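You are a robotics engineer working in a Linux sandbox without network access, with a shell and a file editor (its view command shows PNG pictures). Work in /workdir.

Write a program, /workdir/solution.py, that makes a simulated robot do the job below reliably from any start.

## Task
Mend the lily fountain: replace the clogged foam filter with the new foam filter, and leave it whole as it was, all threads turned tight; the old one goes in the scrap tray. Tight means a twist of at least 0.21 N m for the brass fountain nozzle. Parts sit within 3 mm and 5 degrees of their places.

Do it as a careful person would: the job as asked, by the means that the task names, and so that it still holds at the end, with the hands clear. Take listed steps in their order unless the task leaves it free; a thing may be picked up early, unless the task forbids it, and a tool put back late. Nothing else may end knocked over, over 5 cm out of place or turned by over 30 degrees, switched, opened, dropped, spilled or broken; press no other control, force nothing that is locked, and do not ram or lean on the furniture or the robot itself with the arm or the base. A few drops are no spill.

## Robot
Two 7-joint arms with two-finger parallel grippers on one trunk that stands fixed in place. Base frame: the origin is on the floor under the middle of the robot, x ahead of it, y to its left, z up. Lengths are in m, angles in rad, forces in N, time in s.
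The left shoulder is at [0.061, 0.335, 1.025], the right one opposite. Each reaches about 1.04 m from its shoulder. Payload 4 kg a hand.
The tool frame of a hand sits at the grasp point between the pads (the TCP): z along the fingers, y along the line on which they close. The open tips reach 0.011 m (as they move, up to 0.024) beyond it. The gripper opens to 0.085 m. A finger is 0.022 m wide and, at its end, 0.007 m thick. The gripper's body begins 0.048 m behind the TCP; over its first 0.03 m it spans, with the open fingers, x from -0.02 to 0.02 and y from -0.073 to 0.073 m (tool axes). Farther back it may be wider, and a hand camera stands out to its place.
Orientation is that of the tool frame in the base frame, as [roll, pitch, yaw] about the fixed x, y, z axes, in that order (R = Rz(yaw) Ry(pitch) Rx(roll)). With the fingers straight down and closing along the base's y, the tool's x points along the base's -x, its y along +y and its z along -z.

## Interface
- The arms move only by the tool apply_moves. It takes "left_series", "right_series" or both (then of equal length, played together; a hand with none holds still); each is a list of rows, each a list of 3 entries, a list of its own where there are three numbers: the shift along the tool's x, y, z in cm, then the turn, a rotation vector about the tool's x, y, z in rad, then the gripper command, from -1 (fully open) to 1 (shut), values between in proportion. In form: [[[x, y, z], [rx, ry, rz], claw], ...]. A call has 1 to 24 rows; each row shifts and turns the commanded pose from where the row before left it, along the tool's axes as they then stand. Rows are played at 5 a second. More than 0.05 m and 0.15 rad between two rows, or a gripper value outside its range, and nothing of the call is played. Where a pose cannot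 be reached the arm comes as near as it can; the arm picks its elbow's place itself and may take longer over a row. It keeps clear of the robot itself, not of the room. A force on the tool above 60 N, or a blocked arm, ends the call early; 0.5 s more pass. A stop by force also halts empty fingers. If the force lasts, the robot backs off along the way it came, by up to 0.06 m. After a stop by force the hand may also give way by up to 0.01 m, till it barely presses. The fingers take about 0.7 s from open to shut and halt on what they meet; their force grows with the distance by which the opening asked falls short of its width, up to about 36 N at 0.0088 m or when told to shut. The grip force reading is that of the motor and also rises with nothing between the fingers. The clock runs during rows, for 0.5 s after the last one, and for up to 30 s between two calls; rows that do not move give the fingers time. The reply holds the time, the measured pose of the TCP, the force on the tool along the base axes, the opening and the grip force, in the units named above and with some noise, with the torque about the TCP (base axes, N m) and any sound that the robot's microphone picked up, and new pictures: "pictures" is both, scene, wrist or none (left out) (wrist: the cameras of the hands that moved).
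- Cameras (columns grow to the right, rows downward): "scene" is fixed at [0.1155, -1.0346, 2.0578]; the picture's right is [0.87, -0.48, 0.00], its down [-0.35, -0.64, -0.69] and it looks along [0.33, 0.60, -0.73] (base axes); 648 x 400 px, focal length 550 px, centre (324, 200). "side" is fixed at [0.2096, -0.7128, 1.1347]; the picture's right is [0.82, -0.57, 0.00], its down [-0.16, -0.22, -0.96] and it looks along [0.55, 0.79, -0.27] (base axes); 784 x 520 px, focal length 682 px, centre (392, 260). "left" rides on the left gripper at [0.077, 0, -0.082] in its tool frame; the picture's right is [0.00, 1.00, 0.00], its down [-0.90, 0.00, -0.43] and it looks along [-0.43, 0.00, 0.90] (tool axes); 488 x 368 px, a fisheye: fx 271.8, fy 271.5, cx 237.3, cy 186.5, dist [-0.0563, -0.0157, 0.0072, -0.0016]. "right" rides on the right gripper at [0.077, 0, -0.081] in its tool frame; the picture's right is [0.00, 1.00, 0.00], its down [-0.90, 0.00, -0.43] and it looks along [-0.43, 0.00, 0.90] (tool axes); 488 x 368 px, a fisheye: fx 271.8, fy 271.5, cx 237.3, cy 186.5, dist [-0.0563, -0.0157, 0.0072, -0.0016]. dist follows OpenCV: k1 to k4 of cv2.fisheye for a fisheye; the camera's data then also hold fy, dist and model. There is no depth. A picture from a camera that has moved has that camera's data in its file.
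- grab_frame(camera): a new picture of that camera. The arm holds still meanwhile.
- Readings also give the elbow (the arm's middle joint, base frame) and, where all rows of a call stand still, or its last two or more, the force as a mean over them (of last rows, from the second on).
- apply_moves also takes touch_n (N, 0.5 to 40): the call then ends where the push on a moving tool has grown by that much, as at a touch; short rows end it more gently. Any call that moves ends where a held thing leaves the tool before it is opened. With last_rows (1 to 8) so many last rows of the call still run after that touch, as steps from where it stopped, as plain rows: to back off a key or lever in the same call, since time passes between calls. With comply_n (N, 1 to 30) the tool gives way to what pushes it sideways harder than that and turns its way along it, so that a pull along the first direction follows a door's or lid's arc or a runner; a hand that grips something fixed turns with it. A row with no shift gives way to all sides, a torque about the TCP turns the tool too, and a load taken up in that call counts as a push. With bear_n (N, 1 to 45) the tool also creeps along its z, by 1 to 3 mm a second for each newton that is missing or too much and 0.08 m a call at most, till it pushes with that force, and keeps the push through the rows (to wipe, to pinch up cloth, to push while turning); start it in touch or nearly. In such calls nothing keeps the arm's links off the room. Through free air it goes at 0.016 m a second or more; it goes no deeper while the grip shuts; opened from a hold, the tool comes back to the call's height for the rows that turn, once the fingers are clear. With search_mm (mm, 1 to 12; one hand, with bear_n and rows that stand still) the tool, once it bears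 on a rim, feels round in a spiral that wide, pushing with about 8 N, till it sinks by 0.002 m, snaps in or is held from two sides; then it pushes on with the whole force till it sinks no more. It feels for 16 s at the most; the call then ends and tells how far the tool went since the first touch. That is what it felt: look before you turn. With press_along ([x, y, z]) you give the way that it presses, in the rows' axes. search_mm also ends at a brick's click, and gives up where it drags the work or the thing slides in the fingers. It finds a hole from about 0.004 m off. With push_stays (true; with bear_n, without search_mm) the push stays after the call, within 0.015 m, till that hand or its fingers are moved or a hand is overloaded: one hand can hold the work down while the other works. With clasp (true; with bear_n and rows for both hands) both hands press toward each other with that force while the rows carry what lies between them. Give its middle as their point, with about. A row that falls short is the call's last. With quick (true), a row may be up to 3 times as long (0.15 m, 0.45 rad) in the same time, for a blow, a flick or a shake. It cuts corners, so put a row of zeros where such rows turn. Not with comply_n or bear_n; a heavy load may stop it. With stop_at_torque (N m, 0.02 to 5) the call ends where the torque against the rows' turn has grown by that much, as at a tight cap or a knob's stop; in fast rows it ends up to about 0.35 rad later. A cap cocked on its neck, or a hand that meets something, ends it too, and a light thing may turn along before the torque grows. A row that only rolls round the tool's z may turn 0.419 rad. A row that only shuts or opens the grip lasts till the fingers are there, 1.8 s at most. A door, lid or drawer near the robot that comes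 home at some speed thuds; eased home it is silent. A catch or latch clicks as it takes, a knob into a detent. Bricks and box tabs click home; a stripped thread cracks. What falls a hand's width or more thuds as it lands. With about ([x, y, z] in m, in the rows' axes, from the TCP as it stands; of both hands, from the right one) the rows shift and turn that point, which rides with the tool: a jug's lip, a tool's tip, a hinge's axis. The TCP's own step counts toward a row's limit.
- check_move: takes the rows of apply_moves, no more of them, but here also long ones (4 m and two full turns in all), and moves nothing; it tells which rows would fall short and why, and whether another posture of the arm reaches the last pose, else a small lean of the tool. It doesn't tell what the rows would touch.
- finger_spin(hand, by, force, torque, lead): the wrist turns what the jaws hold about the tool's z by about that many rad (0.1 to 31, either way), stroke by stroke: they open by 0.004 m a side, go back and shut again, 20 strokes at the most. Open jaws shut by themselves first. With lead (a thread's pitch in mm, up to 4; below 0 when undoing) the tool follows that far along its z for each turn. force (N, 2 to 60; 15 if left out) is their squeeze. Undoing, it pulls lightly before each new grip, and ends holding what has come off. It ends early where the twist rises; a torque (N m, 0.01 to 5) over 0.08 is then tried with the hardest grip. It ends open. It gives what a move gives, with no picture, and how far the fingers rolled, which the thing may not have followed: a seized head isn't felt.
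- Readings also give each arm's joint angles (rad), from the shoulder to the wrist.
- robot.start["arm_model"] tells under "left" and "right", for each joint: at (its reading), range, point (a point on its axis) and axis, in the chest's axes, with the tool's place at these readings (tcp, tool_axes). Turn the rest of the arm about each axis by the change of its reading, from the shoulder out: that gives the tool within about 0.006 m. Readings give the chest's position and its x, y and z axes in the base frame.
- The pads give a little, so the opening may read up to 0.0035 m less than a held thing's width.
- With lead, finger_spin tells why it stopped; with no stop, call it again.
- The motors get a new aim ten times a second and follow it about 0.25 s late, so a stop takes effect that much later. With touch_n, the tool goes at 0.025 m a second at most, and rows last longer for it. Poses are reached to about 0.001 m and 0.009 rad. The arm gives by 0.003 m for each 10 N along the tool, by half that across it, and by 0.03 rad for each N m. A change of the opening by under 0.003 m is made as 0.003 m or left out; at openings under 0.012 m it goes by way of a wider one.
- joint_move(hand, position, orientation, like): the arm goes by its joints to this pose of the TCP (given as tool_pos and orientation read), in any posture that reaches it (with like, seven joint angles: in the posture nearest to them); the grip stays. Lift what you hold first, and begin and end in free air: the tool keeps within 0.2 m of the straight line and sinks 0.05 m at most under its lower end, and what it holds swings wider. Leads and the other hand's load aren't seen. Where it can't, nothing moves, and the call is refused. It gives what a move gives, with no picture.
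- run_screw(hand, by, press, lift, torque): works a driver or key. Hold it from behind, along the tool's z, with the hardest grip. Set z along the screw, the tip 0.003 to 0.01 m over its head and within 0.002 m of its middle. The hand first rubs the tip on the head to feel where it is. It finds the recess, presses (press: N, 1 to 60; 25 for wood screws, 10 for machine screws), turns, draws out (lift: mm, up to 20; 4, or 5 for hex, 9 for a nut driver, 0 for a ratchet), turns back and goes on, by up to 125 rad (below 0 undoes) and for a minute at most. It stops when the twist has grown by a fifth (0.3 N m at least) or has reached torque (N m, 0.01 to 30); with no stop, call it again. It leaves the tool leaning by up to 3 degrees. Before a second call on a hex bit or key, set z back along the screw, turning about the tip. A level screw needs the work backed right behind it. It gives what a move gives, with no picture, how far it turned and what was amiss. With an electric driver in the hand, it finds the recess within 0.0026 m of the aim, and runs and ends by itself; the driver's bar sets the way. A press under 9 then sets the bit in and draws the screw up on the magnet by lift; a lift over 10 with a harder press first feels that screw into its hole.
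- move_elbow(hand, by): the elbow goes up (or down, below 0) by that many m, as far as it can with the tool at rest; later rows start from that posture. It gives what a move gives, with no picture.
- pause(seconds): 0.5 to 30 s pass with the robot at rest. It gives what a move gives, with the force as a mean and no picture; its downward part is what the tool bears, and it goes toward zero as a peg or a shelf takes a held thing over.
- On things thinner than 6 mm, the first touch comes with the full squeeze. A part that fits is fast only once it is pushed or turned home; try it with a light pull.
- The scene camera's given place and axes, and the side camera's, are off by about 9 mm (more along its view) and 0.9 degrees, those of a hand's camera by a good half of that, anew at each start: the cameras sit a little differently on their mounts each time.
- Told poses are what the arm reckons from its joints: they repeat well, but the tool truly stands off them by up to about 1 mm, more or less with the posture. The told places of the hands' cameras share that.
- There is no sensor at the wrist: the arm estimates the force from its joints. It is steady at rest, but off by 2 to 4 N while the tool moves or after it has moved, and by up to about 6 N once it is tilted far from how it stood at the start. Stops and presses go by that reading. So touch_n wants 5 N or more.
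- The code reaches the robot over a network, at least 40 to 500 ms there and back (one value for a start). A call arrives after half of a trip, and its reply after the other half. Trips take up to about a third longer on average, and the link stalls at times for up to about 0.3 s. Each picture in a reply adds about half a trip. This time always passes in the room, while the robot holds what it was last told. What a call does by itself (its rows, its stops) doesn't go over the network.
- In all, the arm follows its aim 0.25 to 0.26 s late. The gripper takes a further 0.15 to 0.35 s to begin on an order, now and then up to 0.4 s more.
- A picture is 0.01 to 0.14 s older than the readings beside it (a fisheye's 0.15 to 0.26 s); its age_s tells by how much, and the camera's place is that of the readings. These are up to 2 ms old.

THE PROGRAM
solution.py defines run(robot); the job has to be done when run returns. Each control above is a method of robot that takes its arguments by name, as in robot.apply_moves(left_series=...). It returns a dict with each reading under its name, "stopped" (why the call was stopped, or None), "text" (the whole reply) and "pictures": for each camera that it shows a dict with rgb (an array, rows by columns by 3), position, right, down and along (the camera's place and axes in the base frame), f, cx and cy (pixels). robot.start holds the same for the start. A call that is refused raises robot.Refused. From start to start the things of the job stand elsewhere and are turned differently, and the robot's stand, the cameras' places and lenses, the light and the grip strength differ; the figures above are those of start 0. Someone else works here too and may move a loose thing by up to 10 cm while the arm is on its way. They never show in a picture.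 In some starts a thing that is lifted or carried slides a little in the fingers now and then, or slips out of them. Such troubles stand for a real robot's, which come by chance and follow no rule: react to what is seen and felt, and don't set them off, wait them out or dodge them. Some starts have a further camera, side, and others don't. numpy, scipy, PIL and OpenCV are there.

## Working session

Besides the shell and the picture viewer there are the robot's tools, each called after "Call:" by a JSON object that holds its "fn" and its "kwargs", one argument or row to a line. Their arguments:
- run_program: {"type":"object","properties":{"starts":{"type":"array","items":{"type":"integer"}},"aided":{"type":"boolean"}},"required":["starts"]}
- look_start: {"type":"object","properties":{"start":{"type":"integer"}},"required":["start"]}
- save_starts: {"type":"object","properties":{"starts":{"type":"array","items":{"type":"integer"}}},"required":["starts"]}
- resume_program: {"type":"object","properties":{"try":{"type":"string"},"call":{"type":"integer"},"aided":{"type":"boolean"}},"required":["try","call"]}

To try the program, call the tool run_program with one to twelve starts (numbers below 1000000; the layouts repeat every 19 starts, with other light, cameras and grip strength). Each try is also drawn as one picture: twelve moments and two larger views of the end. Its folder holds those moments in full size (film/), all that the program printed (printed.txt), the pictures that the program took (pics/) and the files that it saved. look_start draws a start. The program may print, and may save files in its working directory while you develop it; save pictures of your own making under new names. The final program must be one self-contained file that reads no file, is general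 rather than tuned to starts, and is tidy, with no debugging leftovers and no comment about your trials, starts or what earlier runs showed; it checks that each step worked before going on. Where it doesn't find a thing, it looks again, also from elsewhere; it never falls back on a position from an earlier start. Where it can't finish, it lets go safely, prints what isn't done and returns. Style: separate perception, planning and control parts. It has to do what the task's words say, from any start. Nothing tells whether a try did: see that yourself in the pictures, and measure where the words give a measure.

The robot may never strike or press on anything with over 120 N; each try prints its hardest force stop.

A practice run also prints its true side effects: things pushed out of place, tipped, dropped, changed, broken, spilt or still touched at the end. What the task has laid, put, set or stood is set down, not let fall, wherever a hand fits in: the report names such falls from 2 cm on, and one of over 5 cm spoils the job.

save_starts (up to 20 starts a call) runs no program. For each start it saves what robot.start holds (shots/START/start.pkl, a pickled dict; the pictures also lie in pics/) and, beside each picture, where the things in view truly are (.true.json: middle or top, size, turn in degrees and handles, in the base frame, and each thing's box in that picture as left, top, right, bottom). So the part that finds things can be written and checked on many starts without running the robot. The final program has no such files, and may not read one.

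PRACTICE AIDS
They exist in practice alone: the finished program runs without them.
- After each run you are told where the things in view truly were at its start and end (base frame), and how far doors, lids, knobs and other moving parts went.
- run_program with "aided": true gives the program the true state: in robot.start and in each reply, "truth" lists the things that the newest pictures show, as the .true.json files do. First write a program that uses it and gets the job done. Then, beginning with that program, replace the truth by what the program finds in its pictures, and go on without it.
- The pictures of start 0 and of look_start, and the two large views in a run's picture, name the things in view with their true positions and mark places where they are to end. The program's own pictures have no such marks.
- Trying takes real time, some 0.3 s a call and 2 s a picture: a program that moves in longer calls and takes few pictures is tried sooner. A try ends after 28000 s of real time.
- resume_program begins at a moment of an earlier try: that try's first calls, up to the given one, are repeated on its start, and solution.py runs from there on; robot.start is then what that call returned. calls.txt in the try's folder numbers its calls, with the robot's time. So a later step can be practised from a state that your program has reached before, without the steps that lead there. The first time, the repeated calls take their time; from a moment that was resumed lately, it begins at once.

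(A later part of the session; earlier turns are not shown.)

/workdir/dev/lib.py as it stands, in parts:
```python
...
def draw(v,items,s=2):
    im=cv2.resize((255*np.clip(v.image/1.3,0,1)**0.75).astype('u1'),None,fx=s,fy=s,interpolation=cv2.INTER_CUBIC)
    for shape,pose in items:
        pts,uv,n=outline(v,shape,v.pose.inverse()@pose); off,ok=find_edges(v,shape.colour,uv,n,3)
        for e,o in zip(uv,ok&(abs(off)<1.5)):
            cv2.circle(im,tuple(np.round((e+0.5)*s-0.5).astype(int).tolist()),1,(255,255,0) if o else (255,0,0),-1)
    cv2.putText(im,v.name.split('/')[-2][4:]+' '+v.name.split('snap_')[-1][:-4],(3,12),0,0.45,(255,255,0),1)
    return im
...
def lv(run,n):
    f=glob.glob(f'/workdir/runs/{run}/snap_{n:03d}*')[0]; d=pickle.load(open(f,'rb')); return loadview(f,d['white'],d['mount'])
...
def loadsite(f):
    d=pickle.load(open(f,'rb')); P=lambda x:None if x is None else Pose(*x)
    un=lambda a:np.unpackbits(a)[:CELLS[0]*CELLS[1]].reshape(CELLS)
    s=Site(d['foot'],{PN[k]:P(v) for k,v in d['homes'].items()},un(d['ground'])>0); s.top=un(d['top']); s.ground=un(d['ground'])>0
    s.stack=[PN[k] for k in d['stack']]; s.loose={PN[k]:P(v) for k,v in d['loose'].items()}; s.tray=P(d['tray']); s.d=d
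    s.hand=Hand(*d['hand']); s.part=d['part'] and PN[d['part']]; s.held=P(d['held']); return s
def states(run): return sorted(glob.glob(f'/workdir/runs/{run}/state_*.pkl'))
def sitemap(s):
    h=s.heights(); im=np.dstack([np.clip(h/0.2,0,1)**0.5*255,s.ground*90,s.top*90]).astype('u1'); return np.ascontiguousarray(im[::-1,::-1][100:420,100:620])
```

```bash
cd /workdir; head -40 runs/026_start337/log.txt | cut -c1-260; cat dev/lib.py
```

```text
#1 4s mend>move_other_aside 9 [0.4231, 0.1789, 1.0976] F [-0.4, 1.2, 0.6] w 0.0853 0.0 q [-0.1  0.3 -0.7  1.5  0.2  1.5  2.6] 
#2 6s overview>follow 5 [0.5004, 0.3589, 1.0801] F [0.2, -0.3, 0.2] w 0.0853 0.1 q [-0.4  0.2 -0.5  1.5  0.2  1.3  2.8] 
   snap 1 look_past_load
#5 10s overview>follow 6 [0.4911, 0.1213, 1.09] F [0.5, 0.3, -0.3] w 0.0853 0.0 q [ 0.1  0.4 -0.6  1.3  0.3  1.4  2.4] 
   snap 2 look_past_load
#8 13s overview>follow 6 [0.4487, -0.1192, 1.0795] F [-0.5, 0.3, 1.2] w 0.0853 0.1 q [ 0.7  0.7 -0.6  0.9  0.5  1.6  2.2] 
   snap 3 look_past_load
  =calibrate mount [ 6.6  1.3  0.6  2.4 -0.1  2.5] foot [580.2  48.2 741.1]  sup 0.63
#11 18s survey>follow 7 [0.5007, 0.0894, 1.0105] F [0.1, 0.3, 0.2] w 0.0853 0.0 q [ 0.1  0.4 -0.7  1.6  0.5  1.   2.4] 
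   snap 4 survey
#14 22s survey>follow 11 [0.5194, 0.0828, 0.9919] F [-0.3, 0.5, -0.7] w 0.0853 0.1 q [ 0.4  0.6 -0.3  1.3  0.3  1.4  1.2] 
   snap 5 survey
#17 26s survey>follow 11 [0.5625, 0.0587, 0.9908] F [0.6, -0.3, -1.2] w 0.0853 0.1 q [ 0.3  0.4 -0.4  1.8  0.9  0.7  1.9] 
   snap 6 survey
  =calibrate mount [ 2.2 -1.5  4.1  4.2 -0.5  5. ] foot [578.9  44.  736.9]  sup 0.60
     find_part in survey: [([652.0, 248.0, 734.0], 0.19, 0.58)]
  =record new filter [651.6 248.4 734.5] 
  !step Failure("the new filter can't be reached")
#20 37s travel>follow 14 [0.4994, 0.3605, 1.0803] F [-0.1, 0.1, 0.1] w 0.0853 0.1 q [-0.5  0.2 -0.5  1.5  0.2  1.3  2.8] 
   snap 7 look_past_load
#23 41s travel>follow 10 [0.4901, 0.1198, 1.0901] F [0.2, 1.2, -0.1] w 0.0853 0.2 q [ 0.1  0.4 -0.7  1.3  0.3  1.4  2.4] 
   snap 8 look_past_load
#26 45s travel>follow 10 [0.4505, -0.1202, 1.0805] F [0.0, 1.3, 0.3] w 0.0853 0.0 q [ 0.7  0.7 -0.6  0.9  0.5  1.6  2.2] 
   snap 9 look_past_load
  =step STEP call 28 hold None stack ['clogg', 'pump ', 'large', 'small', 'nozzl'] loose {'new f': None}
#29 52s travel>follow 18 [0.4989, 0.3589, 1.0796] F [0.2, 0.5, 0.5] w 0.0853 0.0 q [-0.4  0.2 -0.5  1.5  0.2  1.3  2.8] 
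   snap 10 look_past_load
#32 56s travel>follow 10 [0.4895, 0.1204, 1.0895] F [0.8, 1.7, 0.0] w 0.0853 0.1 q [ 0.1  0.4 -0.7  1.3  0.3  1.4  2.4] 
   snap 11 look_past_load
#35 60s travel>follow 10 [0.4509, -0.1185, 1.0801] F [0.5, 0.2, -0.6] w 0.0853 0.1 q [ 0.7  0.7 -0.6  0.9  0.5  1.6  2.2] 
   snap 12 look_past_load
     find_part in search: []
#38 67s travel>follow 12 [0.5703, 0.1727, 1.0024] F [0.4, 0.6, -0.5] w 0.0853 0.1 q [-0.1  0.6 -0.7  1.3  0.4  1.3  2.6] 
   snap 13 look_past_load
#41 71s travel>follow 11 [0.5807, -0.0546, 0.938] F [-0.4, 0.6, 0.6] w 0.0853 0.0 q [ 0.5  0.9 -0.5  0.9  0.5  1.4  2.3] 
   snap 14 look_past_load
#44 74s travel>follow 6 [0.6507, 0.0399, 0.9719] F [-0.3, -0.9, -0.1] w 0.0853 0.0 q [ 0.3  0.9 -0.5  0.8  0.5  1.5  2.5] 
   snap 15 look_past_load
#47 81s travel>follow 24 [0.5814, 0.0435, 0.9669] F [1.0, 1.7, 0.2] w 0.0853 0.1 q [ 0.5  0.8 -0.1  0.8  0.1  1.6  0.4] 
#48 82s travel>follow 1 [0.5784, 0.0435, 0.9583] F [0.3, 0.9, 1.1] w 0.0853 0.1 q [ 0.5  0.8 -0.1  0.9  0.1  1.5  0.3] 
import pickle,glob,time,sys
for _f in sorted(glob.glob('/workdir/src/0[0-3]*.py')): exec(compile(open(_f).read(),_f,'exec'))
KEY={SMALL:'small lily',LARGE:'large lily',COVER:'pump cover',OLD:'clogged',NEW:'new foam',NOZZLE:'nozzle','basin':'basin','tray':'scrap'}
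BY={'small':SMALL,'large':LARGE,'cover':COVER,'old':OLD,'new':NEW,'nozzle':NOZZLE}
def loadview(f,white=None,mount=np.zeros(6)):
    d=pickle.load(open(f,'rb')); r=d['rep']
    if white is None: white=table_white(d['pic']['rgb'])
    v=View(d['pic'],Pose(np.array(r['left_tool_pos']),Rotation.from_euler('xyz',r['left_orientation']).as_matrix()),r['left_gripper_width'],white,mount)
    v.truth={k:t for k in KEY for t in d['truth'] or [] if KEY[k] in t['name']}; v.name=f; v.white=white; return v
def tpose(v,k):
    t=v.truth[k]; return Pose(np.array(t['centre'])-(0.171 if k=='basin' else k.shape.height)/2*UP,rot(UP*math.radians(t['yaw'])))
def draw(v,items,s=2):
    im=cv2.resize((255*np.clip(v.image/1.3,0,1)**0.75).astype('u1'),None,fx=s,fy=s,interpolation=cv2.INTER_CUBIC)
    for shape,pose in items:
        pts,uv,n=outline(v,shape,v.pose.inverse()@pose); off,ok=find_edges(v,shape.colour,uv,n,3)
        for e,o in zip(uv,ok&(abs(off)<1.5)):
            cv2.circle(im,tuple(np.round((e+0.5)*s-0.5).astype(int).tolist()),1,(255,255,0) if o else (255,0,0),-1)
    cv2.putText(im,v.name.split('/')[-2][4:]+' '+v.name.split('snap_')[-1][:-4],(3,12),0,0.45,(255,255,0),1)
    return im
def show(ims,cols,out='/tmp/a.png'):
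    ims=list(ims)
    while len(ims)%cols: ims.append(ims[0]*0)
    cv2.imwrite(out,np.vstack([np.hstack(ims[i:i+cols]) for i in range(0,len(ims),cols)])[...,::-1])
RUNS=sorted(glob.glob('/workdir/runs/008*')+glob.glob('/workdir/runs/009*'))
np.set_printoptions(precision=1,suppress=True,linewidth=200)
def lv(run,n):
    f=glob.glob(f'/workdir/runs/{run}/snap_{n:03d}*')[0]; d=pickle.load(open(f,'rb')); return loadview(f,d['white'],d['mount'])
def tfull(v,p):
    t=v.truth[p]; return Pose(np.array(t['centre'])-p.shape.height/2*UP,rot(UP*math.radians(t['yaw'])))
PN={p.name:p for p in (NEW,*FOUND)}
def loadsite(f):
    d=pickle.load(open(f,'rb')); P=lambda x:None if x is None else Pose(*x)
    un=lambda a:np.unpackbits(a)[:CELLS[0]*CELLS[1]].reshape(CELLS)
    s=Site(d['foot'],{PN[k]:P(v) for k,v in d['homes'].items()},un(d['ground'])>0); s.top=un(d['top']); s.ground=un(d['ground'])>0
    s.stack=[PN[k] for k in d['stack']]; s.loose={PN[k]:P(v) for k,v in d['loose'].items()}; s.tray=P(d['tray']); s.d=d
    s.hand=Hand(*d['hand']); s.part=d['part'] and PN[d['part']]; s.held=P(d['held']); return s
def states(run): return sorted(glob.glob(f'/workdir/runs/{run}/state_*.pkl'))
def sitemap(s):
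    h=s.heights(); im=np.dstack([np.clip(h/0.2,0,1)**0.5*255,s.ground*90,s.top*90]).astype('u1'); return np.ascontiguousarray(im[::-1,::-1][100:420,100:620])
```

```bash
cd /workdir; cat src/03_planning.py
```

```text
# ----------------------------------------------------------------------------------- planning

HOVER = 0.06 * UP
CLUTTER_HEIGHT = 0.27    # taken for whatever stands on the table and is no part of the job
LEAFLET_SLOPE = 1.6      # the leaflet leans back from the robot, no more steeply than this
SHADOW = 0.035           # how far round a thing the table doesn't look bare
USUAL_SWING = 0.45       # of the hand from the outward azimuth: it keeps the wrist clear of its limits
SQUARE, ASKEW = [0.0], [-0.2, 0.2, -0.4, 0.4]    # how far the pads may have to press a lying part into line
# Ways to look at a thing: the hand's swing, and the ray from the camera to the thing in the tool frame.
STRAIGHT_ON = (USUAL_SWING, (-0.2, 0, 1))
ALL_ROUND = [(USUAL_SWING, (-0.25, -0.45, 1)), (USUAL_SWING, (-0.25, 0.45, 1)), (USUAL_SWING, (0.05, 0, 1)), (2.8, (-0.25, 0, 1))]


def footprint(points):
    """The outline on the grid of a convex body with these points."""
    return cv2.convexHull(np.c_[cell_of(points)[::-1]].astype("i4"))


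def height_map(things, table):
    """How high over the table these shapes, each with its pose, reach on each cell."""
    layers = [np.zeros(CELLS)]
    for shape, pose in things:
        if shape.hollow is not None and pose.lean < 0.2:
            layers.append(np.interp(distances(pose.p), *shape.hollow, right=-1) + pose.p[2] - table)
        else:
            layers += [cv2.fillConvexPoly(np.zeros(CELLS), footprint(points), points[:, 2].max() - table)
                       for points in map(pose.apply, shape.pieces)]
    return np.max(layers, axis=0).astype("f4")


class Site:
    """What is known of the table and the things on it."""

    def __init__(self, foot, homes, bare):
        self.foot = foot                # the middle of the basin's underside
        self.homes = homes              # each part's pose on the fountain, from the foot
        self.stack = list(FOUND)        # the parts on the pipe
        self.loose = {}                 # the poses of the parts lying about; None where it isn't known
        self.last = {}                  # where each part was last seen or let go
        self.tray = None
        self.top = np.zeros(CELLS, "u1")
        cv2.fillConvexPoly(self.top, cv2.convexHull(cv2.findNonZero(bare.astype("u1"))), 1)
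        self.ground = bare | (distances(foot) < BASIN.radius + SHADOW) & (self.top > 0)    # where the job's things may stand
        self.leaflet, behind = find_leaflet(self.ground, self.top)
        self.by_leaflet = cv2.dilate(self.leaflet.astype("u1"), disc(0.04)) > 0
        self.clutter = np.clip(np.where(self.by_leaflet, LEAFLET_SLOPE * behind, np.inf), 0, CLUTTER_HEIGHT)

    @property
    def table(self):
        return self.foot[2]

    def explain(self, middle, radius):
        """Marks the table under a known thing and its shadow as ground."""
        self.ground |= (distances(middle) < radius + SHADOW * ~self.leaflet) & (self.top > 0)

    def credit(self, near=None):
        """How far a find is to be believed on each cell: the leaflet's drawings look like the parts."""
        credit = self.top * (self.ground | ~self.leaflet) * np.where(self.by_leaflet, 0.7, 1.0)
        return credit if near is None else credit * (distances(near) < 0.07)

    def home(self, part):
        return self.homes[part].moved(self.foot)

    def seat(self, part):
        """A part's pose on the fountain, true to the pipe's axis."""
        return Pose(self.foot + part.seat * UP, rot(bearing(self.homes[part].R[:, 0]) * UP))

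    def in_tray(self, part):
        pose = self.loose.get(part)
        if pose is None or self.tray is None:
            return False
        points = self.tray.inverse().apply(pose.apply(part.shape.points))
        return (abs(points[:, :2]) < np.array(TRAY[:2]) / 2).all() and points[:, 2].min() < TRAY_FLOOR + 0.005

    def stands(self, part):
        """Whether a loose part stands upright on the table itself."""
        pose = self.loose[part]
        return pose is not None and pose.lean < 0.1 and abs(pose.p[2] - self.table) < 0.004

    def from_pipe(self, part):
        """How far from the pipe's axis a part was last seen."""
        return norm(flat(self.last.get(part, self.foot) - self.foot))

    def record(self, part, pose):
        """Books a part where it has been seen; as lost, if it hasn't."""
        if pose is None:
            return self.lose(part)
        self.last[part] = pose.on_axis(part.shape.height / 2)
        if norm(pose.p - self.foot - part.seat * UP) < (0.008 if part is NOZZLE else 0.004) and pose.lean < 0.12:
            self.loose.pop(part, None)
            self.stack.append(part)
        elif pose.lean < 0.15 and abs(pose.p[2] - self.table) < 0.005:
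            self.loose[part] = Pose(flat(pose.p) + self.table * UP, rot(bearing(pose.R[:, 0]) * UP))
            self.explain(pose.p, part.shape.radius)
        else:
            self.loose[part] = pose

    def lose(self, part):
        """Books a part's place as unknown."""
        self.stack = [other for other in self.stack if other != part]
        self.loose[part] = None

    def loose_heights(self, without=None):
        """The height over the table of the loose parts on each cell."""
        things = [(part.shape, pose) for part, pose in self.loose.items() if pose is not None and part != without]
        return height_map(things, self.table)

    def heights(self, without=None):
        """The height over the table of all that stands on each cell."""
        fountain = [(BASIN, Pose(self.foot))] + [(part.shape, self.home(part)) for part in self.stack]
        layers = [self.clutter * cv2.morphologyEx(self.top * ~self.ground, cv2.MORPH_OPEN, disc(0.02)),
                  height_map(fountain, self.table), self.loose_heights(without)]
        if self.tray is not None:
            rim = footprint(self.tray.apply(np.array([(x / 2, y / 2, 0) for x in (-1, 1) for y in (-1, 1)]) * TRAY))
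            layers.append(cv2.polylines(cv2.fillConvexPoly(np.zeros(CELLS), rim, TRAY_FLOOR), [rim], True, TRAY[2]))
        return np.max(layers, axis=0).astype("f4")

    def relief(self, margin, without=None):
        """The heights in the base frame, with everything widened by a margin."""
        return cv2.dilate(self.heights(without), disc(margin)) + self.table


@lru_cache
def hand_points(opening):
    """Points all over the hand's surface, in the tool frame."""
    points = []
    for low, high in [*finger_boxes(opening), *HAND_BODY]:
        lattice = np.array(list(itertools.product(*(np.linspace(a, b, 2 + int(abs(b - a) / 0.009)) for a, b in zip(low, high)))))
        points.append(lattice[((lattice == low) | (lattice == high)).any(1)])
    return np.vstack(points)


def loaded_points(part, held):
    return np.vstack([hand_points(part.width), held.apply(part.shape.points)])


def gap(relief, hand, points):
    """How far the lowest of these points on the hand is over the relief."""
    points = hand.pose.apply(points)
    return (points[:, 2] - relief[cell_of(points)]).min()


def wrist_of(hand):
    return hand.p - WRIST_TO_TCP * hand.pose.R[:, 2] - SHOULDER


def ceiling(hand):
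    """The greatest height at which the stretched arm holds the hand like this."""
    wrist = wrist_of(hand)
    return hand.p[2] - wrist[2] + math.sqrt(max(0.733 ** 2 - norm(flat(wrist)) ** 2, 0))


def reachable(hand, spare=1.0):
    """Whether the arm holds this pose with room to spare at its joints; with spare 0, whether it just does."""
    wrist = wrist_of(hand)
    distance, swing = norm(wrist), hand.azimuth - outward(hand.p)
    most_swing = 4.4 if abs(hand.tilt) > 0.3 else 6.2
    if not (0.27 + 0.02 * spare < distance < 0.734 - 0.012 * spare and -0.2 + 0.3 * spare < swing < most_swing - 0.4 * spare):
        return False
    line = wrist / distance
    rise = (UP - line * line[2]) / norm(UP - line * line[2])
    along = (UPPER_ARM ** 2 + distance ** 2 - FOREARM ** 2) / (2 * distance)
    elbow = along * line + math.sqrt(UPPER_ARM ** 2 - along ** 2) * rise
    bend = math.acos(np.clip((wrist - elbow) @ hand.pose.R[:, 2] / FOREARM, -1, 1))
    return bend < 2.0 - 0.3 * spare and norm(flat(elbow)) > 0.06 * spare and flat(elbow) @ wrist > 0


def workable(hand, relief, points):
    """Whether the hand can come straight down to this pose."""
    return reachable(hand) and reachable(hand.moved(HOVER)) and gap(relief, hand, points) > 0.001


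def route(site, start, goal, points, clearance):
    """A low way between two poses: up, across over whatever is between them, and down. None if out of reach.

    Where the arm can't lift the hand high enough on the direct line, the hand swings first or last,
    or goes round by the robot's side.
    """
    wide, narrow = site.relief(clearance), site.relief(0.003)
    between = start.toward(goal, 0.5)
    for stations in ([], [replace(start, azimuth=goal.azimuth)], [replace(goal, azimuth=start.azimuth)],
                     [between.moved(-0.15 * heading(outward(between.p)))]):
        line = [start]
        for a, b in zip([start, *stations], [*stations, goal]):
            count = 1 + int(max(norm(b.p - a.p) / 0.02, abs(b.azimuth - a.azimuth) / 0.1, abs(b.tilt - a.tilt) / 0.1))
            line += [a.toward(b, (k + 1) / count) for k in range(count)]
        heights = ndimage.maximum_filter1d([hand.p[2] + clearance - gap(wide, hand, points) for hand in line], 3)
        heights = np.minimum(np.maximum.accumulate(heights), np.maximum.accumulate(heights[::-1])[::-1])
        way = [hand.moved((min(max(height, hand.p[2]), ceiling(hand)) - hand.p[2]) * UP) for hand, height in zip(line, heights)]
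        if all(gap(narrow, hand, points) >= 0 and reachable(hand, 0.0) for hand in way[1:-1]):
            return [*way, goal]
    return None


def straightened(way):
    """The way without the poses that lie close to the straight line between their neighbours."""
    first, last = way[0], way[-1]
    if len(way) < 3:
        return way
    line = last.p - first.p
    offsets = [norm(hand.p - first.p - line * np.clip((hand.p - first.p) @ line / (line @ line + 1e-12), 0, 1)) for hand in way]
    if max(offsets) < 0.002 and abs(last.azimuth - first.azimuth) + abs(last.tilt - first.tilt) < 0.25:
        return [first, last]
    k = int(np.argmax(offsets)) if max(offsets) >= 0.002 else len(way) // 2
    return straightened(way[:k + 1])[:-1] + straightened(way[k:])


def swings(point, most=4.0):
    """Azimuths for the hand at a point, the most comfortable first."""
    return sorted(outward(point) + np.arange(0.2, most, 0.25), key=lambda a: abs(a - outward(point) - USUAL_SWING))


def gripping(part, pose, azimuth, tilt=None, higher=0.0, farther=0.0, aside=0.0):
    """The hand that holds a part across its axis; by default in the grip with which it goes onto the pipe.

    The hold may be higher on the part, farther out on the pads or aside from their middle.
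    """
    hand = Hand(pose.on_axis(part.hold + higher), azimuth, part.tilt if tilt is None else tilt)
    return hand.moved(-hand.pose.R @ (aside, 0, part.depth + farther))


def held_by(hand, part, pose):
    """A part's pose in the tool frame once the flat pads have shut on it and pressed it into line."""
    held = hand.pose.inverse() @ pose
    axis = held.R[:, 2]
    wanted = axis * ((0, 1, 0) if by_ends(held) else (1, 0, 1))
    middle = held.on_axis(part.shape.height / 2 if by_ends(held) else part.hold)
    turn = Rotation.align_vectors([wanted / norm(wanted)], [axis])[0].as_rotvec()
    held = held.turned(turn, middle).moved([0, -middle[1], 0])
    if part.shape.lobed or by_ends(held):
        return held
    return Pose(held.p, np.c_[np.cross([0, 1, 0], held.R[:, 2]), [0, 1, 0], held.R[:, 2]])


def by_ends(held):
    return abs(held.R[1, 2]) > 0.7


def upright_tilt(held):
    """The hand's tilt at which the held part is upright."""
    return math.atan2(-held.R[0, 2], -held.R[2, 2])


def fit_for_pipe(part, held):
    """Whether a part is held well enough to go onto the pipe."""
    return not by_ends(held) and abs(upright_tilt(held) - part.tilt) < 0.12 and norm(held.on_axis(part.hold) - part.depth * UP) < 0.006


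def placing(part, held, spot, azimuth, tilt):
    """The hand that rests the held part on a spot."""
    hand = Hand(np.zeros(3), azimuth, tilt)
    pose = hand.pose @ held
    return hand.moved(spot - flat(pose.on_axis(part.shape.height / 2)) - hand.pose.apply(loaded_points(part, held))[:, 2].min() * UP)


def working_grip(site, part):
    """The hand that takes a standing part in the grip for the pipe, or None."""
    if not site.stands(part):
        return None
    relief, pose = site.relief(0.005, part), site.loose[part]
    hands = (gripping(part, pose, azimuth) for azimuth in swings(pose.p))
    return next((hand for hand in hands if workable(hand, relief, hand_points(part.opening))), None)


def pipe_grip(site, part):
    """The hand that takes a part off the pipe, turned clear of whatever has fallen beside it."""
    relief = cv2.dilate(site.loose_heights(), disc(0.005)) + site.table
    hands = [gripping(part, site.seat(part), azimuth) for azimuth in swings(site.foot)]
    return next((hand for hand in hands if reachable(hand, 0.0) and gap(relief, hand, hand_points(part.opening)) > 0.001), hands[0])


def grip_kinds(part, pose, skews):
    """Lists of (azimuth, higher, farther, aside) for a part as it lies: across its axis and, for a nozzle, by its ends."""
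    holds = [(0, 0, 0), (0, 0.003, 0), (0.003, 0.003, 0)]
    offside = [(0, 0, -0.005), (0, 0, 0.005)]
    along = [bearing(pose.R[:, 2]) + k * math.pi + skew for skew in skews for k in range(-1, 4)]
    azimuths = swings(pose.p, 5.8) if abs(pose.R[2, 2]) > 0.98 else along
    kinds = [[(azimuth, *hold) for azimuth in azimuths for hold in some] for some in (holds, offside)]
    if part is NOZZLE and abs(pose.lean - math.pi / 2) < 0.6:
        middle = part.shape.height / 2 - part.hold
        kinds.append([(azimuth + math.pi / 2, middle, farther, 0) for azimuth in along for farther in (-0.003, 0.002)])
    return kinds


def any_grips(site, part, pose, skews):
    """All ways to take a part as it lies; of each kind the most upright hands first."""
    relief = site.relief(0.003, part)
    own = pose.apply(part.shape.points[np.hypot(*part.shape.points[:, :2].T) > part.opening / 2])
    boxes = np.sort(np.vstack([finger_boxes(part.opening), HAND_BODY]), axis=1)
    for kind, tilt in itertools.product(grip_kinds(part, pose, skews), sorted(np.arange(-0.91, 0.8, 0.13), key=abs)):
        for azimuth, *hold in kind:
            hand = gripping(part, pose, azimuth, tilt, *hold)
            if workable(hand, relief, hand_points(part.opening)) and workable(hand, relief, hand_points(part.width)):
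                inside = hand.pose.inverse().apply(own)[:, None]
                if not ((inside > boxes[:, 0]) & (inside < boxes[:, 1])).all(2).any():
                    yield hand


def can_rest(part, held, tilt):
    """Whether the held part gets down to the table at this tilt before the hand does, or all but."""
    pose = placing(part, held, np.zeros(3), 0.0, tilt).pose @ held
    return abs(tilt) < 0.95 and pose.apply(part.shape.points)[:, 2].min() < 0.0025


def can_stand(part, held):
    return not by_ends(held) and can_rest(part, held, upright_tilt(held))


def resting_tilt(part, held):
    """The hand's tilt for setting the held part down: standing if the grip allows it, else as near to lying as can be."""
    if by_ends(held):
        return 0.0
    tilt = upright_tilt(held)
    return tilt if can_stand(part, held) else float(np.clip(tilt - math.copysign(math.pi / 2, tilt), -0.9, 0.9))


def righting_grip(site, part, pose, skews=SQUARE):
    """A grip from which a part can be stood upright, or None."""
    return next((hand for hand in any_grips(site, part, pose, skews) if can_stand(part, held_by(hand, part, pose))), None)


def laying_grip(site, part, pose, skews):
    """A grip from which a part can be laid down better, or None. A dish doesn't stay on its side."""
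    grips = ((hand, held_by(hand, part, pose)) for hand in any_grips(site, part, pose, skews) if not part.shape.lobed)
    return next((hand for hand, held in grips if can_rest(part, held, resting_tilt(part, held))), None)


def rescue_grip(site, part):
    """The best way to hold a part as it lies, and the hand that does so; that is None if there is no way."""
    for skews, way, plan in itertools.product((SQUARE, ASKEW), WAYS[part], (righting_grip, laying_grip)):
        hand = plan(site, way, site.loose[part], skews)
        if hand is not None:
            return way, hand
    return part, None


def free_spots(site, part):
    """Spots on the table with room for a part, out of the way of the hand's later work."""
    free = (site.ground & (site.heights(part) == 0)).astype("u1")
    later = [gripping(OLD, site.home(OLD), outward(site.foot) + USUAL_SWING)]
    if site.tray is not None and not site.in_tray(OLD):
        later.append(gripping(OLD, site.tray, outward(site.tray.p) + USUAL_SWING))
    if NEW in site.loose and part is not NEW:
        later.append(working_grip(site, NEW))
    for hand in filter(None, later):
        points = hand.pose.apply(hand_points(OLD.opening))
        free[cell_of(points[points[:, 2] < site.table + part.shape.height + 0.015])] = 0
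    room = cv2.distanceTransform(free, cv2.DIST_L2, 5) * CELL
    return grid_points(site.table)[::8, ::8][room[::8, ::8] > max(part.shape.radius + 0.025, 0.05)]


def resting_place(site, part, held, start):
    """The hand that sets the held part down near by, where it can be taken again. None if there is no room.

    The part is stood upright if the grip allows it, and else laid down, best so that a next grip does.
    """
    upright, tilt, usual = can_stand(part, held), resting_tilt(part, held), WAYS[part][0]
    relief, load = site.relief(0.012, part), loaded_points(part, held)

    def effort(choice):
        spot, azimuth = choice
        awkward = 0.01 * abs(azimuth - start.azimuth) if abs(tilt) < 0.3 else 0.1 * abs(azimuth - outward(spot) - USUAL_SWING)
        remote = 3 * max(norm(flat(spot - SHOULDER)) - 0.76, 0)
        return norm(flat(spot - start.p)) + norm(spot - site.foot) + awkward + remote

    def handy(pose):
        if upright:
            return any(workable(gripping(usual, pose, a), relief, hand_points(usual.opening)) for a in swings(pose.p, 1.0))
        return abs(wrap(bearing(-pose.R[:, 2]) - outward(pose.p) - USUAL_SWING)) < 0.3 and righting_grip(site, usual, pose)

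    choices = sorted(((spot, azimuth) for spot in free_spots(site, part) for azimuth in swings(spot, 5.8)), key=effort)
    for choosy, (spot, azimuth) in itertools.product((True, False), choices):
        hand = placing(part, held, spot, azimuth, tilt)
        if workable(hand, relief, hand_points(part.opening)) and (not choosy or handy(hand.pose @ held)):
            if route(site, start, hand.moved(HOVER), load, 0.015):
                return hand
    return None


def viewpoint(site, target, distance, sight, points):
    """A hand that has the target in a given sight, from as steeply as can be, or None."""
    relief, (swing, ray) = site.relief(0.02), sight
    for tilt, stretch in itertools.product((0.1, 0.3, 0.5, 0.75), (1.0, 1.3)):
        hand = Hand(target, outward(target) + swing, tilt)
        hand = hand.moved(-hand.pose.R @ (CAMERA + stretch * distance * np.array(ray) / norm(ray)))
        if reachable(hand) and gap(relief, hand, points) > 0.02:
            return hand
    return None
```

```bash
cd /workdir; cat src/05_job.py
```

```text
class Mender(Worker):
    """The job itself: one step at a time, chosen from how things stand."""

    def __init__(self, robot):
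        super().__init__(robot)
        self.whole_views = []    # of the fountain before it is taken apart
        self.tight = False
        self.in_doubt = False    # whether a step has failed since the table was last looked over

    @property
    def azimuth(self):
        return outward(self.site.foot) + USUAL_SWING

    def survey(self):
        """Finds the fountain, the free table, the tray and the new filter, and calibrates the camera."""
        for shift in ((0, 0, 0), (0.06, 0.05, -0.03), (0, -0.05, 0.05)):
            views = self.overview(np.array(shift))
            foot = find_fountain(views)
            if foot is None:
                continue
            poses = {part: fit_lobes(views, part.shape, Pose(foot + part.seat * UP), 0.005)[0] for part in FOUND[2:]}
            foot, poses, _ = self.calibrate(views, foot, poses)
            close = []
            for back, height, swing, tilt in ((0.09, 0.27, 0.3, 0.3), (0.07, 0.25, 1.7, 0.15), (0.02, 0.25, 0.45, 0.6)):
                self.arm.follow([Hand(foot - back * heading(outward(foot)) + height * UP, outward(foot) + swing, tilt)])
                close.append(self.look())
            foot, poses, support = self.calibrate(views + close, foot, poses)
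            if support > 0.5:
                break
        else:
            raise Failure("the fountain isn't to be seen")
        homes = {part: Pose(part.seat * UP, poses[part].R if part in poses else np.eye(3)) for part in (NEW, *FOUND)}
        bare = bare_table(views, foot)
        self.site = site = Site(foot, homes, bare)
        self.whole_views = views + close
        site.tray = find_tray(views, tray_places(bare, foot))
        if site.tray is not None:
            site.explain(site.tray.p, math.hypot(*TRAY[:2]) / 2)
        found = [pose for pose, support in find_part(views, NEW, site.table, site.credit()) if support > 0.5]
        site.record(NEW, found[0] if found else None)

    # The nozzle's thread

    def reach_over_pipe(self, part):
        """Brings the open hand over the top part and makes sure that the fountain is where it was."""
        self.arm.grip(part.opening)
        lowest = SMALL if part is NOZZLE else part
        for _ in range(4):
            self.travel(pipe_grip(self.site, lowest).moved(HOVER))
            view = self.look()
            if self.fountain_stayed(view):
                return view
        raise Failure("the fountain doesn't stay in its place")

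    def on_nozzle(self, rise=0.0, azimuth=None):
        return gripping(NOZZLE, self.site.seat(NOZZLE).moved(rise * UP), self.arm.hand.azimuth if azimuth is None else azimuth)

    def surround_nozzle(self):
        """Sets the open fingers round the nozzle. Returns the view from above."""
        view = self.reach_over_pipe(NOZZLE)
        self.arm.creep(self.on_nozzle(0.002, self.azimuth))
        return view

    def centre_on_nozzle(self):
        """Views from all sides, with the fingers round the nozzle, tell exactly where its axis is."""
        site, arm = self.site, self.arm
        views = [self.surround_nozzle()]
        for reading in (-1.8, 0.4, WOUND):
            arm.wind(reading)
            views.append(self.look())
        views, self.whole_views = self.whole_views + views, []
        foot, poses, support = self.calibrate(views, site.foot, {part: site.home(part) for part in FOUND[2:]})
        if support < 0.5:
            raise Failure("the fountain doesn't look as it should")
        site.foot = foot
        arm.settle(self.on_nozzle())

    def nozzle_rise(self):
        """Looks at the nozzle between the open fingers from two sides, which winds the wrist back, and centres on it.

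        Returns how far it is above its seat, or None if it isn't there.
        """
        site, views = self.site, []
        for reading in (0.4, -WOUND):
            self.arm.wind(reading)
            views.append(self.look())
        seat = site.seat(NOZZLE)
        pose, support = fit(views, NOZZLE.shape, seat, (0.002, 0.002, 0.005), spans=(20, 10, 5, 3))
        if support < 0.3:
            return None
        site.foot = site.foot + flat(pose.p - seat.p)
        return pose.p[2] - seat.p[2]

    def unscrew(self):
        """Turns the nozzle back stroke by stroke till a light pull lifts it, and takes it off the pipe."""
        site, arm = self.site, self.arm
        self.centre_on_nozzle()
        self.tight = False
        for stroke in range(10):
            self.close_on(NOZZLE, site.seat(NOZZLE).moved((arm.pose.p[2] - self.on_nozzle().p[2]) * UP))
            if stroke == 0:
                self.note_home(NOZZLE)
            arm.wind(-WOUND, lead=THREAD_PITCH)
            low = arm.pose.p[2]
            if arm.lift(low + 0.006, 7, 0.002) and arm.lift(self.clear_height(), 12):
                site.stack.pop()
                return
            arm.shift((low - arm.pose.p[2]) * UP)
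            self.let_go()
            arm.wind(WOUND)
            arm.settle(self.on_nozzle(min(0.001 * (stroke + 1), 0.004)))
        self.leave_nozzle()
        raise Failure("the nozzle doesn't come off")

    def screw_tight(self):
        """Turns the nozzle down its thread till the twist rises, and proves that it is home and tight."""
        arm = self.arm
        if not arm.is_at(self.on_nozzle(), 0.012, 0.2):
            self.surround_nozzle()
        arm.creep(self.on_nozzle(0.004))
        for _ in range(12):
            arm.grip(NOZZLE.width + 0.01)
            rise = self.nozzle_rise()
            if rise is None:
                break
            arm.settle(self.on_nozzle(min(max(rise, 0.0), 0.005)))
            arm.grip(0.0)
            if arm.wind(WOUND, lead=THREAD_PITCH, stop_at_torque=0.25) and self.holds_twist():
                rise = self.nozzle_rise()
                self.tight = rise is not None and rise < 0.0015
                break
        self.leave_nozzle()
        if rise is None:
            self.site.lose(NOZZLE)
        elif not self.tight:
            self.unscrew()
            raise Failure("the nozzle doesn't screw home")

    def holds_twist(self):
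        """Turns on slowly with the hardest grip, and has the wrist try the twist. Ends with open fingers."""
        arm = self.arm
        arm.grip(NOZZLE.width + 0.01)
        arm.wind(0.0)
        arm.settle(self.on_nozzle())
        arm.grip(0.0)
        arm.roll(0.4, step=0.05)
        stopped = arm.spin(by=1.5, force=20, torque=0.27, lead=THREAD_PITCH * 1000)
        arm.grip(NOZZLE.opening)
        return TWISTED in stopped

    def leave_nozzle(self):
        arm = self.arm
        arm.grip(NOZZLE.opening)
        arm.roll(arm.hand.azimuth - self.azimuth)
        arm.follow([gripping(SMALL, self.site.seat(SMALL), self.azimuth).moved(HOVER)], step=0.012)

    # The parts that slide on the pipe

    def note_home(self, part):
        """Remembers where a part just gripped is seen to sit, as the aim for putting it back."""
        site = self.site
        pose = self.check_load().tool @ self.held
        if norm(pose.p - site.seat(part).p) < 0.003 and pose.lean < 0.06:
            site.homes[part] = Pose(pose.p - site.foot, site.homes[part].R)

    def check_seated(self, part):
        """Makes sure from over the pipe that this part is the top one and sits on its seat."""
        view, seat = self.reach_over_pipe(part), self.site.seat(part)
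        pose, support = fit_lobes([view], part.shape, seat, (0, 0.001, 0.01), 0, rot(self.arm.hand.azimuth * UP), (24, 12, 6, 3))
        if support < 0.25 or abs(pose.p[2] - seat.p[2]) > 0.003:
            self.site.lose(part)
            raise Failure(f"the {part.name} doesn't sit right")

    def slide_off(self, part):
        site = self.site
        self.check_seated(part)
        self.arm.settle(pipe_grip(site, part))
        site.stack.pop()
        self.close_on(part, site.seat(part))
        if not part.soft:    # the basin's wall hides a filter from the camera
            self.note_home(part)
        self.lift_off_pipe()
        self.check_load()

    def over_pipe(self):
        """The hand that holds its part just over the pipe's tip, turned as the part was before."""
        home = self.site.home(self.part)
        aim = home.moved((PIPE_TOP + 0.005 - self.part.seat) * UP)
        tilt = upright_tilt(self.held)
        if abs(tilt - self.part.tilt) < 0.05:
            tilt = self.part.tilt
        hand = Hand(np.zeros(3), self.azimuth, tilt)
        if self.part.shape.lobed:
            turn = wrap(bearing(home.R[:, 0]) - bearing((hand.pose @ self.held).R[:, 0]), math.pi / 4)
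            hand = replace(hand, azimuth=hand.azimuth + turn)
        return hand.moved(aim.p - (hand.pose @ self.held).p)

    def line_up(self):
        """Holds the part over the pipe's tip. Returns False if it has slid too far in the fingers to go on."""
        for _ in range(5):
            self.travel(self.over_pipe())
            view = self.check_load()
            if not fit_for_pipe(self.part, self.held):
                return False
            if self.fountain_stayed(self.look_past_load(view)):
                self.arm.settle(self.over_pipe())
                return True
        raise Failure("the fountain doesn't stay in its place")

    def slide_on(self):
        """Threads the held part onto the pipe, lowers it to its seat and lets go."""
        arm, part = self.arm, self.part
        top = self.over_pipe().p[2]
        seated = top - (PIPE_TOP + 0.005 - part.seat)
        if part.soft:
            self.push_filter_home(seated)
        else:
            slack = 0.0065 if part is NOZZLE else 0.003
            for force in (6, 8, 8, 8):
                arm.lower(seated - 0.003, force, 0.005)
                if arm.pose.p[2] < seated + slack:
                    break
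                arm.feel_for_hole()
            if arm.pose.p[2] > seated + slack:
                arm.shift((top - arm.pose.p[2]) * UP)
                raise Failure(f"the {part.name} doesn't go onto the pipe")
        self.let_go()
        self.site.stack.append(part)

    def push_filter_home(self, height):
        """The core widens the squeezed foam, which can feel like a slip; the picture afterwards tells."""
        for force in (6, 10, 14):
            try:
                self.arm.lower(height - 0.002, force, 0.005)
            except Lost:
                if self.arm.pose.p[2] > height + CORE_TOP:
                    raise
            if self.arm.pose.p[2] < height + 0.001:
                break

    def put_on(self):
        part = self.part
        if not self.line_up():
            return
        self.slide_on()
        if part is not NOZZLE:
            self.arm.shift(HOVER)
            self.check_seated(part)

    # The old filter

    def scrap(self):
        """Sets the held filter in the tray; on the table instead, for a steeper grip, if the hand doesn't get in."""
        site = self.site
        self.locate_tray()
        self.check_load()
        tilt, relief = resting_tilt(OLD, self.held), site.relief(0.0)
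        hands = (placing(OLD, self.held, site.tray.p + TRAY_FLOOR * UP, azimuth, tilt) for azimuth in swings(site.tray.p))
        hand = next((hand for hand in hands if workable(hand, relief, hand_points(OLD.width))), None)
        if hand is None:
            self.park()
        else:
            self.set_down(hand)
            self.locate_tray()

    # Choosing what to do next

    def take_off_top(self):
        part = self.site.stack[-1]
        self.unscrew() if part is NOZZLE else self.slide_off(part)

    def fetch(self, part):
        hand = rescue_grip(self.site, part)[1] if part is OLD else working_grip(self.site, part)
        if hand is not None:
            self.pick_up(part, hand)
        elif not self.rescue(part):
            raise Failure(f"the {part.name} can't be reached")

    def recover(self, astray):
        """Looks for the parts that are lost and stands up those that lie askew. What can't be got at may be under the top part."""
        site = self.site
        if any(self.search(part) if site.loose[part] is None else self.rescue(part) for part in astray):
            return
        trouble = f"the {astray[0].name} can't be {'found' if site.loose[astray[0]] is None else 'reached'}"
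        if site.stack and any(site.from_pipe(part) < BASIN.radius + 0.03 for part in astray):
            self.take_off_top()
        for part in astray:
            site.lose(part)    # to be seen anew
        if not self.part:
            raise Failure(trouble)

    def wanted(self):
        """The part that has to be moved next, once those that have to come off are off. None when all is done."""
        stack = self.site.stack
        if not self.site.in_tray(OLD):
            return OLD
        return MENDED[len(stack)] if len(stack) < len(MENDED) else None

    def step(self):
        """Does the next thing that is due. Returns False when nothing is."""
        site = self.site
        astray = [part for part in WAYS if part in site.loose and not site.stands(part) and not (part is OLD and site.in_tray(part))]
        in_order = tuple(site.stack) == MENDED[:len(site.stack)]
        if self.in_doubt:
            self.in_doubt = False
            self.take_stock()
        elif self.part is OLD:
            self.scrap()
        elif self.part:
            due = in_order and not astray and self.part is self.wanted()
            self.put_on() if due and fit_for_pipe(self.part, self.held) else self.park()
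        elif astray:
            self.recover(astray)
        elif not in_order:
            self.take_off_top()
        elif self.wanted():
            self.fetch(self.wanted())
        elif not self.tight:
            self.screw_tight()
        else:
            return False
        return True

    def book_loss(self):
        part, self.part, self.held = self.part, None, None
        if part:
            print(f"The {part.name} has slipped out of the fingers.")
            self.site.lose(part)
            self.site.last[part] = self.arm.pose.p
        self.arm.grip((part or NOZZLE).opening)

    def mend(self):
        self.arm.move_other_aside()
        if not np.allclose(self.arm.joints, READY_JOINTS, atol=1.5):
            self.arm.unwind()
        self.survey()
        failures = 0
        for _ in range(90):
            try:
                if not self.step():
                    return
            except Lost:
                self.book_loss()
            except Failure as failure:
                failures += 1
                if failures > 5:
                    raise
                print(f"Trying again: {failure}.")
                self.in_doubt = True
        raise Failure("the job takes too many steps")

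    def undone(self):
        """What is left of the job, in words."""
        if not self.site:
            return ["the filter isn't changed"]
        left = [] if self.site.in_tray(OLD) else ["the clogged filter isn't in the scrap tray"]
        left += [f"the {part.name} isn't on the fountain" for part in MENDED if part not in self.site.stack]
        return left if self.tight else [*left, "the nozzle isn't screwed tight"]

    def withdraw(self):
        """Sets down whatever is still held and takes the hand out of the way."""
        if self.part:
            self.park()
        if self.site:
            self.travel(READY)


def run(robot):
    mender = Mender(robot)
    for task, name in ((mender.mend, "The work"), (mender.withdraw, "Withdrawing the hand")):
        try:
            task()
        except (Failure, Lost, robot.Refused) as trouble:
            print(f"{name} had to stop: {trouble}.")
    left = mender.undone()
    print(f"Not done: {'; '.join(left)}." if left else "The fountain is mended and the clogged filter is in the scrap tray.")
```

```bash
cd /workdir; export OMP_NUM_THREADS=1; cat > /tmp/t1.py <<'E'
exec(open('dev/lib.py').read())
run='026_start337'
s=loadsite(states(run)[0])
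print(s.loose, s.foot)
m=sitemap(s)
m2=m.copy(); lf=s.leaflet[::-1,::-1][100:420,100:620]; m2[lf]=(255,255,0)
ims=[cv2.resize(m,None,fx=1.5,fy=1.5,interpolation=0),cv2.resize(m2,None,fx=1.5,fy=1.5,interpolation=0)]
a=np.hstack(ims)
vs=[lv(run,n) for n in (1,2,3)]
b=np.hstack([draw(v,[],1) for v in vs])
b=np.pad(b,((0,0),(0,a.shape[1]-b.shape[1]),(0,0)))
cv2.imwrite('/tmp/a.png',np.vstack([a,b])[...,::-1])
E
python3 /tmp/t1.py; cat src/04_control.py | sed -n '/^class Worker/,$p'
```

```text
{Part(name='new filter', shape=<__main__.Shape object at 0x7fb868771d10>, seat=0.016, hold=0.0197, width=0.056, opening=0.07, squeeze=0.046, tilt=0.75, depth=0.0073, soft=True): Pose(p=array([0.7, 0.2, 0.7]), R=array([[ 1. , -0.1,  0.2],
       [ 0.1,  1. ,  0.1],
       [-0.2, -0.1,  1. ]]))} [0.6 0.  0.7]
class Worker:
    """Looks at things, carries them and sets them down, and keeps the site up to date."""

    def __init__(self, robot):
        self.robot, self.arm = robot, Arm(robot)
        self.mount, self.white, self.site = np.zeros(6), None, None
        self.part = self.held = None    # the part in the fingers and its pose in the tool frame
        self.bias = None                # where the camera sees the held part, from where it is
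        self.inspected = None           # the part that has been seen from all round since the last grip

    # Moving about

    def body(self):
        return loaded_points(self.part, self.held) if self.part else hand_points(round(self.arm.opening, 3))

    def travel(self, goal):
        """Goes to a pose over whatever is in the way; by way of the usual posture if the joints run out."""
        arm = self.arm
        for _ in range(3):
            way = route(self.site, arm.hand, goal, self.body(), 0.015 if self.part else 0.025)
            stopped = arm.follow(straightened(way), step=0.02 if self.part else 0.03) if way else ""
            if way and arm.is_at(goal):
                return
            if self.part and SLIPPED in stopped:
                self.check_load()
                continue
            arm.unwind()
            if "force" in stopped:
                raise Failure("the hand has met something on its way")
        raise Failure("the arm doesn't reach its goal")

    # Looking

    def look(self):
        self.arm.wait(0.5)
        picture = self.robot.grab_frame(camera="left")["pictures"]["left"]
        if self.white is None:
            self.white = table_white(picture["rgb"])
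        return View(picture, self.arm.pose, self.arm.opening, self.white, self.mount)

    def look_past_load(self, view=None):
        view = view or self.look()
        if self.part:
            view.hide((view.tool @ self.held).apply(self.part.shape.points))
        return view

    def look_at(self, target, distance, sights):
        views = []
        for sight in sights:
            hand = viewpoint(self.site, target, distance, sight, self.body())
            if hand is not None:
                self.travel(hand)
                views.append(self.look_past_load())
        return views

    def overview(self, shift=np.zeros(3)):
        views = []
        for hand in OVERVIEWS:
            if self.site:
                self.travel(hand.moved(shift))
            else:
                self.arm.follow([hand.moved(shift)], step=0.045)
            views.append(self.look_past_load())
        return views

    def calibrate(self, views, foot, poses):
        for _ in range(2):
            self.mount, foot, poses, support = calibrate(views, self.mount, foot, poses)
            for view in views:
                view.remount(self.mount)
        return foot, poses, support

    def take_stock(self):
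        """Looks over the table again: follows the fountain and books the parts that have moved as lost."""
        site, views = self.site, self.overview()
        foot = find_basin(views, site.foot, 0.12)
        if foot is None:
            raise Failure("the fountain isn't to be seen")
        if norm(foot - site.foot) > 0.005:
            site.foot = foot
        for part in [part for part in site.loose if site.stands(part)]:
            if fit(views, part.shape, site.loose[part], (0.004, 0.004, 0))[1] < 0.25:
                site.lose(part)

    def fountain_stayed(self, view):
        """Checks the fountain's place in a close view and follows it if it has moved."""
        pose, support = fit([view], BASIN, Pose(self.site.foot), (0.005, 0.005, 0))
        if support < 0.2:
            self.take_stock()
            return False
        if norm(pose.p - self.site.foot) > 0.003:
            self.site.foot = pose.p
            return False
        return True

    def locate_tray(self):
        """Finds the tray from close by; from high up first, if it isn't where it was last seen."""
        site = self.site
        points = grid_points(site.table)
        for attempt in range(3):
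            if site.tray is None or attempt:
                views = self.overview()
                if site.tray is None or attempt > 1:
                    places = tray_places(bare_table(views, site.foot), site.foot)
                else:
                    places = points[distances(site.tray.p) < 0.13][::3]
                site.tray = find_tray(views, places) or site.tray
            if site.tray is not None:
                tray = find_tray(self.look_at(site.tray.p, 0.27, [STRAIGHT_ON]), points[distances(site.tray.p) < 0.03])
                if tray is not None and norm(tray.p - site.tray.p) < 0.015:
                    site.tray = tray
                    site.explain(tray.p, math.hypot(*TRAY[:2]) / 2)
                    return
        raise Failure("the scrap tray isn't to be seen")

    def inspect(self, part, guess):
        """Looks at a loose part from all round. Returns its pose, or None if it isn't there."""
        site, middle = self.site, guess.on_axis(part.shape.height / 2)
        views = self.look_at(middle, 0.17 + 2 * part.shape.radius, ALL_ROUND)
        found = find_part(views, part, site.table, site.credit(middle), [guess]) if len(views) > 1 else []
        return next((pose for pose, support in found if support > 0.4), None)

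    def search(self, part):
        """Looks for a lost part all over the table, into the fountain and round its last place. Returns whether it was found."""
        site = self.site
        targets = [None, site.foot + 0.06 * UP]
        if site.from_pipe(part) > BASIN.radius:
            targets.append(flat(site.last[part]) + site.table * UP)
        for target in targets:
            views = self.overview() if target is None else self.look_at(target, 0.25, ALL_ROUND)
            for guess, support in find_part(views, part, site.table, site.credit())[:2]:
                pose = self.inspect(part, guess) if support > 0.18 else None
                if pose is not None:
                    site.record(part, pose)
                    self.inspected = part
                    return True
        return False

    def refit(self, part, pose, shift, lean):
        """Fits a part anew from where the hand is. Returns its pose, or None if it isn't seen near the given one."""
        view = self.look()
        view.relief = self.site.relief(0.0, part)
        pose, support = fit_lobes([view], part.shape, pose, shift, lean, trust=0.12)
        return pose if support > 0.35 else None

    def still_there(self, part):
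        """Looks at a loose part once more. One that has just been inspected may be hard to see from here, and is trusted."""
        site = self.site
        limits = ((0.01, 0.01, 0.0005), 0) if site.stands(part) else ((0.004, 0.004, 0.0005), (0.03, 0.03, 0.1))
        pose = self.refit(part, site.loose[part], *limits)
        if pose is not None:
            site.record(part, pose)
        elif part != self.inspected:
            site.lose(part)
        return site.loose.get(part) is not None

    def check_load(self):
        """Makes sure that the part is still held and sees how it lies in the fingers now. Returns the view.

        How far off squashed foam is can't be told from its size; only changes from the first look count.
        """
        view, part = self.look(), self.part
        expected = self.held @ self.bias if self.bias else self.held
        shape = part.shape.squashed(self.arm.opening + 0.001) if part.soft else part.shape
        seen, support = fit_held(view, part, shape, expected)
        if not self.arm.feels_load and (support < 0.5 or norm(seen.p - expected.p) > 0.005):
            raise Lost("the part isn't in the fingers")
        if support > 0.3:
            self.bias = self.bias or self.held.inverse() @ seen
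            self.held = seen @ self.bias.inverse()
        return view

    # Taking and setting down

    def close_on(self, part, pose):
        """Shuts the fingers on a part and takes it off the site's books."""
        self.part, self.inspected = part, None
        self.bias = None if part.soft else Pose(np.zeros(3))
        self.site.loose.pop(part, None)
        self.arm.grip(part.squeeze)
        self.held = held_by(self.arm.hand, part, pose)

    def clear_height(self):
        """The height of the TCP at which the held part is just off the pipe."""
        lowest = (self.arm.pose @ self.held).apply(self.part.shape.points)[:, 2].min()
        return self.arm.pose.p[2] + self.site.table + PIPE_TOP + 0.008 - lowest

    def lift_off_pipe(self):
        arm, part = self.arm, self.part
        low, clear = arm.pose.p[2], self.clear_height()
        if not any(arm.lift(clear, force, 0.005) for force in (12, 20)):
            arm.lower(low, 12)
            self.site.record(part, self.let_go())
            raise Failure(f"the {part.name} sticks on the pipe")

    def let_go(self):
        """Opens the fingers a little. Returns the pose in which the part was left."""
        pose, width = self.arm.pose @ self.held, max(self.arm.opening, self.part.width)
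        self.site.last[self.part] = pose.p
        self.part = self.held = None
        self.arm.grip(width + 0.009)
        return pose

    def pick_up(self, part, hand):
        """Takes a loose part in the planned grip. Returns False if it has moved too far for that."""
        site, arm = self.site, self.arm
        planned = site.loose[part]
        arm.grip(part.opening)
        self.travel(hand.moved(HOVER))
        for above in (True, False):
            if not self.still_there(part) or norm(site.loose[part].p - planned.p) > 0.008:
                arm.shift((hand.p + HOVER - arm.pose.p)[2] * UP)
                return False
            aim = hand.moved(flat(site.loose[part].on_axis(part.hold) - planned.on_axis(part.hold)))
            if above:
                arm.creep(aim.moved(HOVER / 2))
                arm.lower(aim.p[2], 7)
                if arm.pose.p[2] > aim.p[2] + 0.008:
                    arm.shift(HOVER)
                    site.lose(part)
                    raise Failure(f"the fingers don't get round the {part.name}")
            elif norm(flat(aim.p - arm.pose.p)) > 0.001:
                arm.shift(flat(aim.p - arm.pose.p), 0.003)
        self.close_on(part, site.loose[part])
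        if not arm.feels_load:
            self.let_go()
            arm.shift(HOVER)
            site.lose(part)
            raise Failure(f"the fingers have missed the {part.name}")
        if site.from_pipe(part) < part.shape.radius:
            self.lift_off_pipe()
        else:
            arm.shift(0.015 * UP, 0.008)
        self.check_load()
        return True

    def set_down(self, hand):
        """Rests the held part where this hand would, lets go and sees that it stays."""
        site, arm, part = self.site, self.arm, self.part
        planned = hand.pose @ self.held
        spot = flat(planned.on_axis(part.shape.height / 2)) + hand.pose.apply(self.body())[:, 2].min() * UP
        self.travel(hand.moved(HOVER))
        self.check_load()
        tilt = upright_tilt(self.held)
        level = planned.lean < 0.3 and abs(tilt - hand.tilt) < 0.4 and can_stand(part, self.held)
        hand = placing(part, self.held, spot, hand.azimuth, tilt if level else hand.tilt)
        arm.creep(hand.moved(0.01 * UP))
        for force in (5, 8):
            arm.lower(hand.p[2] - (0.0015 if part.soft else 0.004), force, 0.003)
            if arm.pose.p[2] < hand.p[2] + 0.004:
                break
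        else:
            arm.shift(HOVER)
            raise Failure(f"something is in the way of the {part.name}")
        pose = self.let_go()
        arm.shift(HOVER)
        site.record(part, self.refit(part, pose, (0.004, 0.004, 0.001), 0.05))

    def park(self):
        hand = resting_place(self.site, self.part, self.held, self.arm.hand)
        if hand is None:
            raise Failure(f"there is no room for the {self.part.name}")
        self.set_down(hand)

    def rescue(self, part):
        """Takes a part as it lies and sets it down better. Returns False if the hand can't get at it."""
        way, hand = rescue_grip(self.site, part)
        if hand is not None and self.pick_up(way, hand):
            self.park()
        return hand is not None
```

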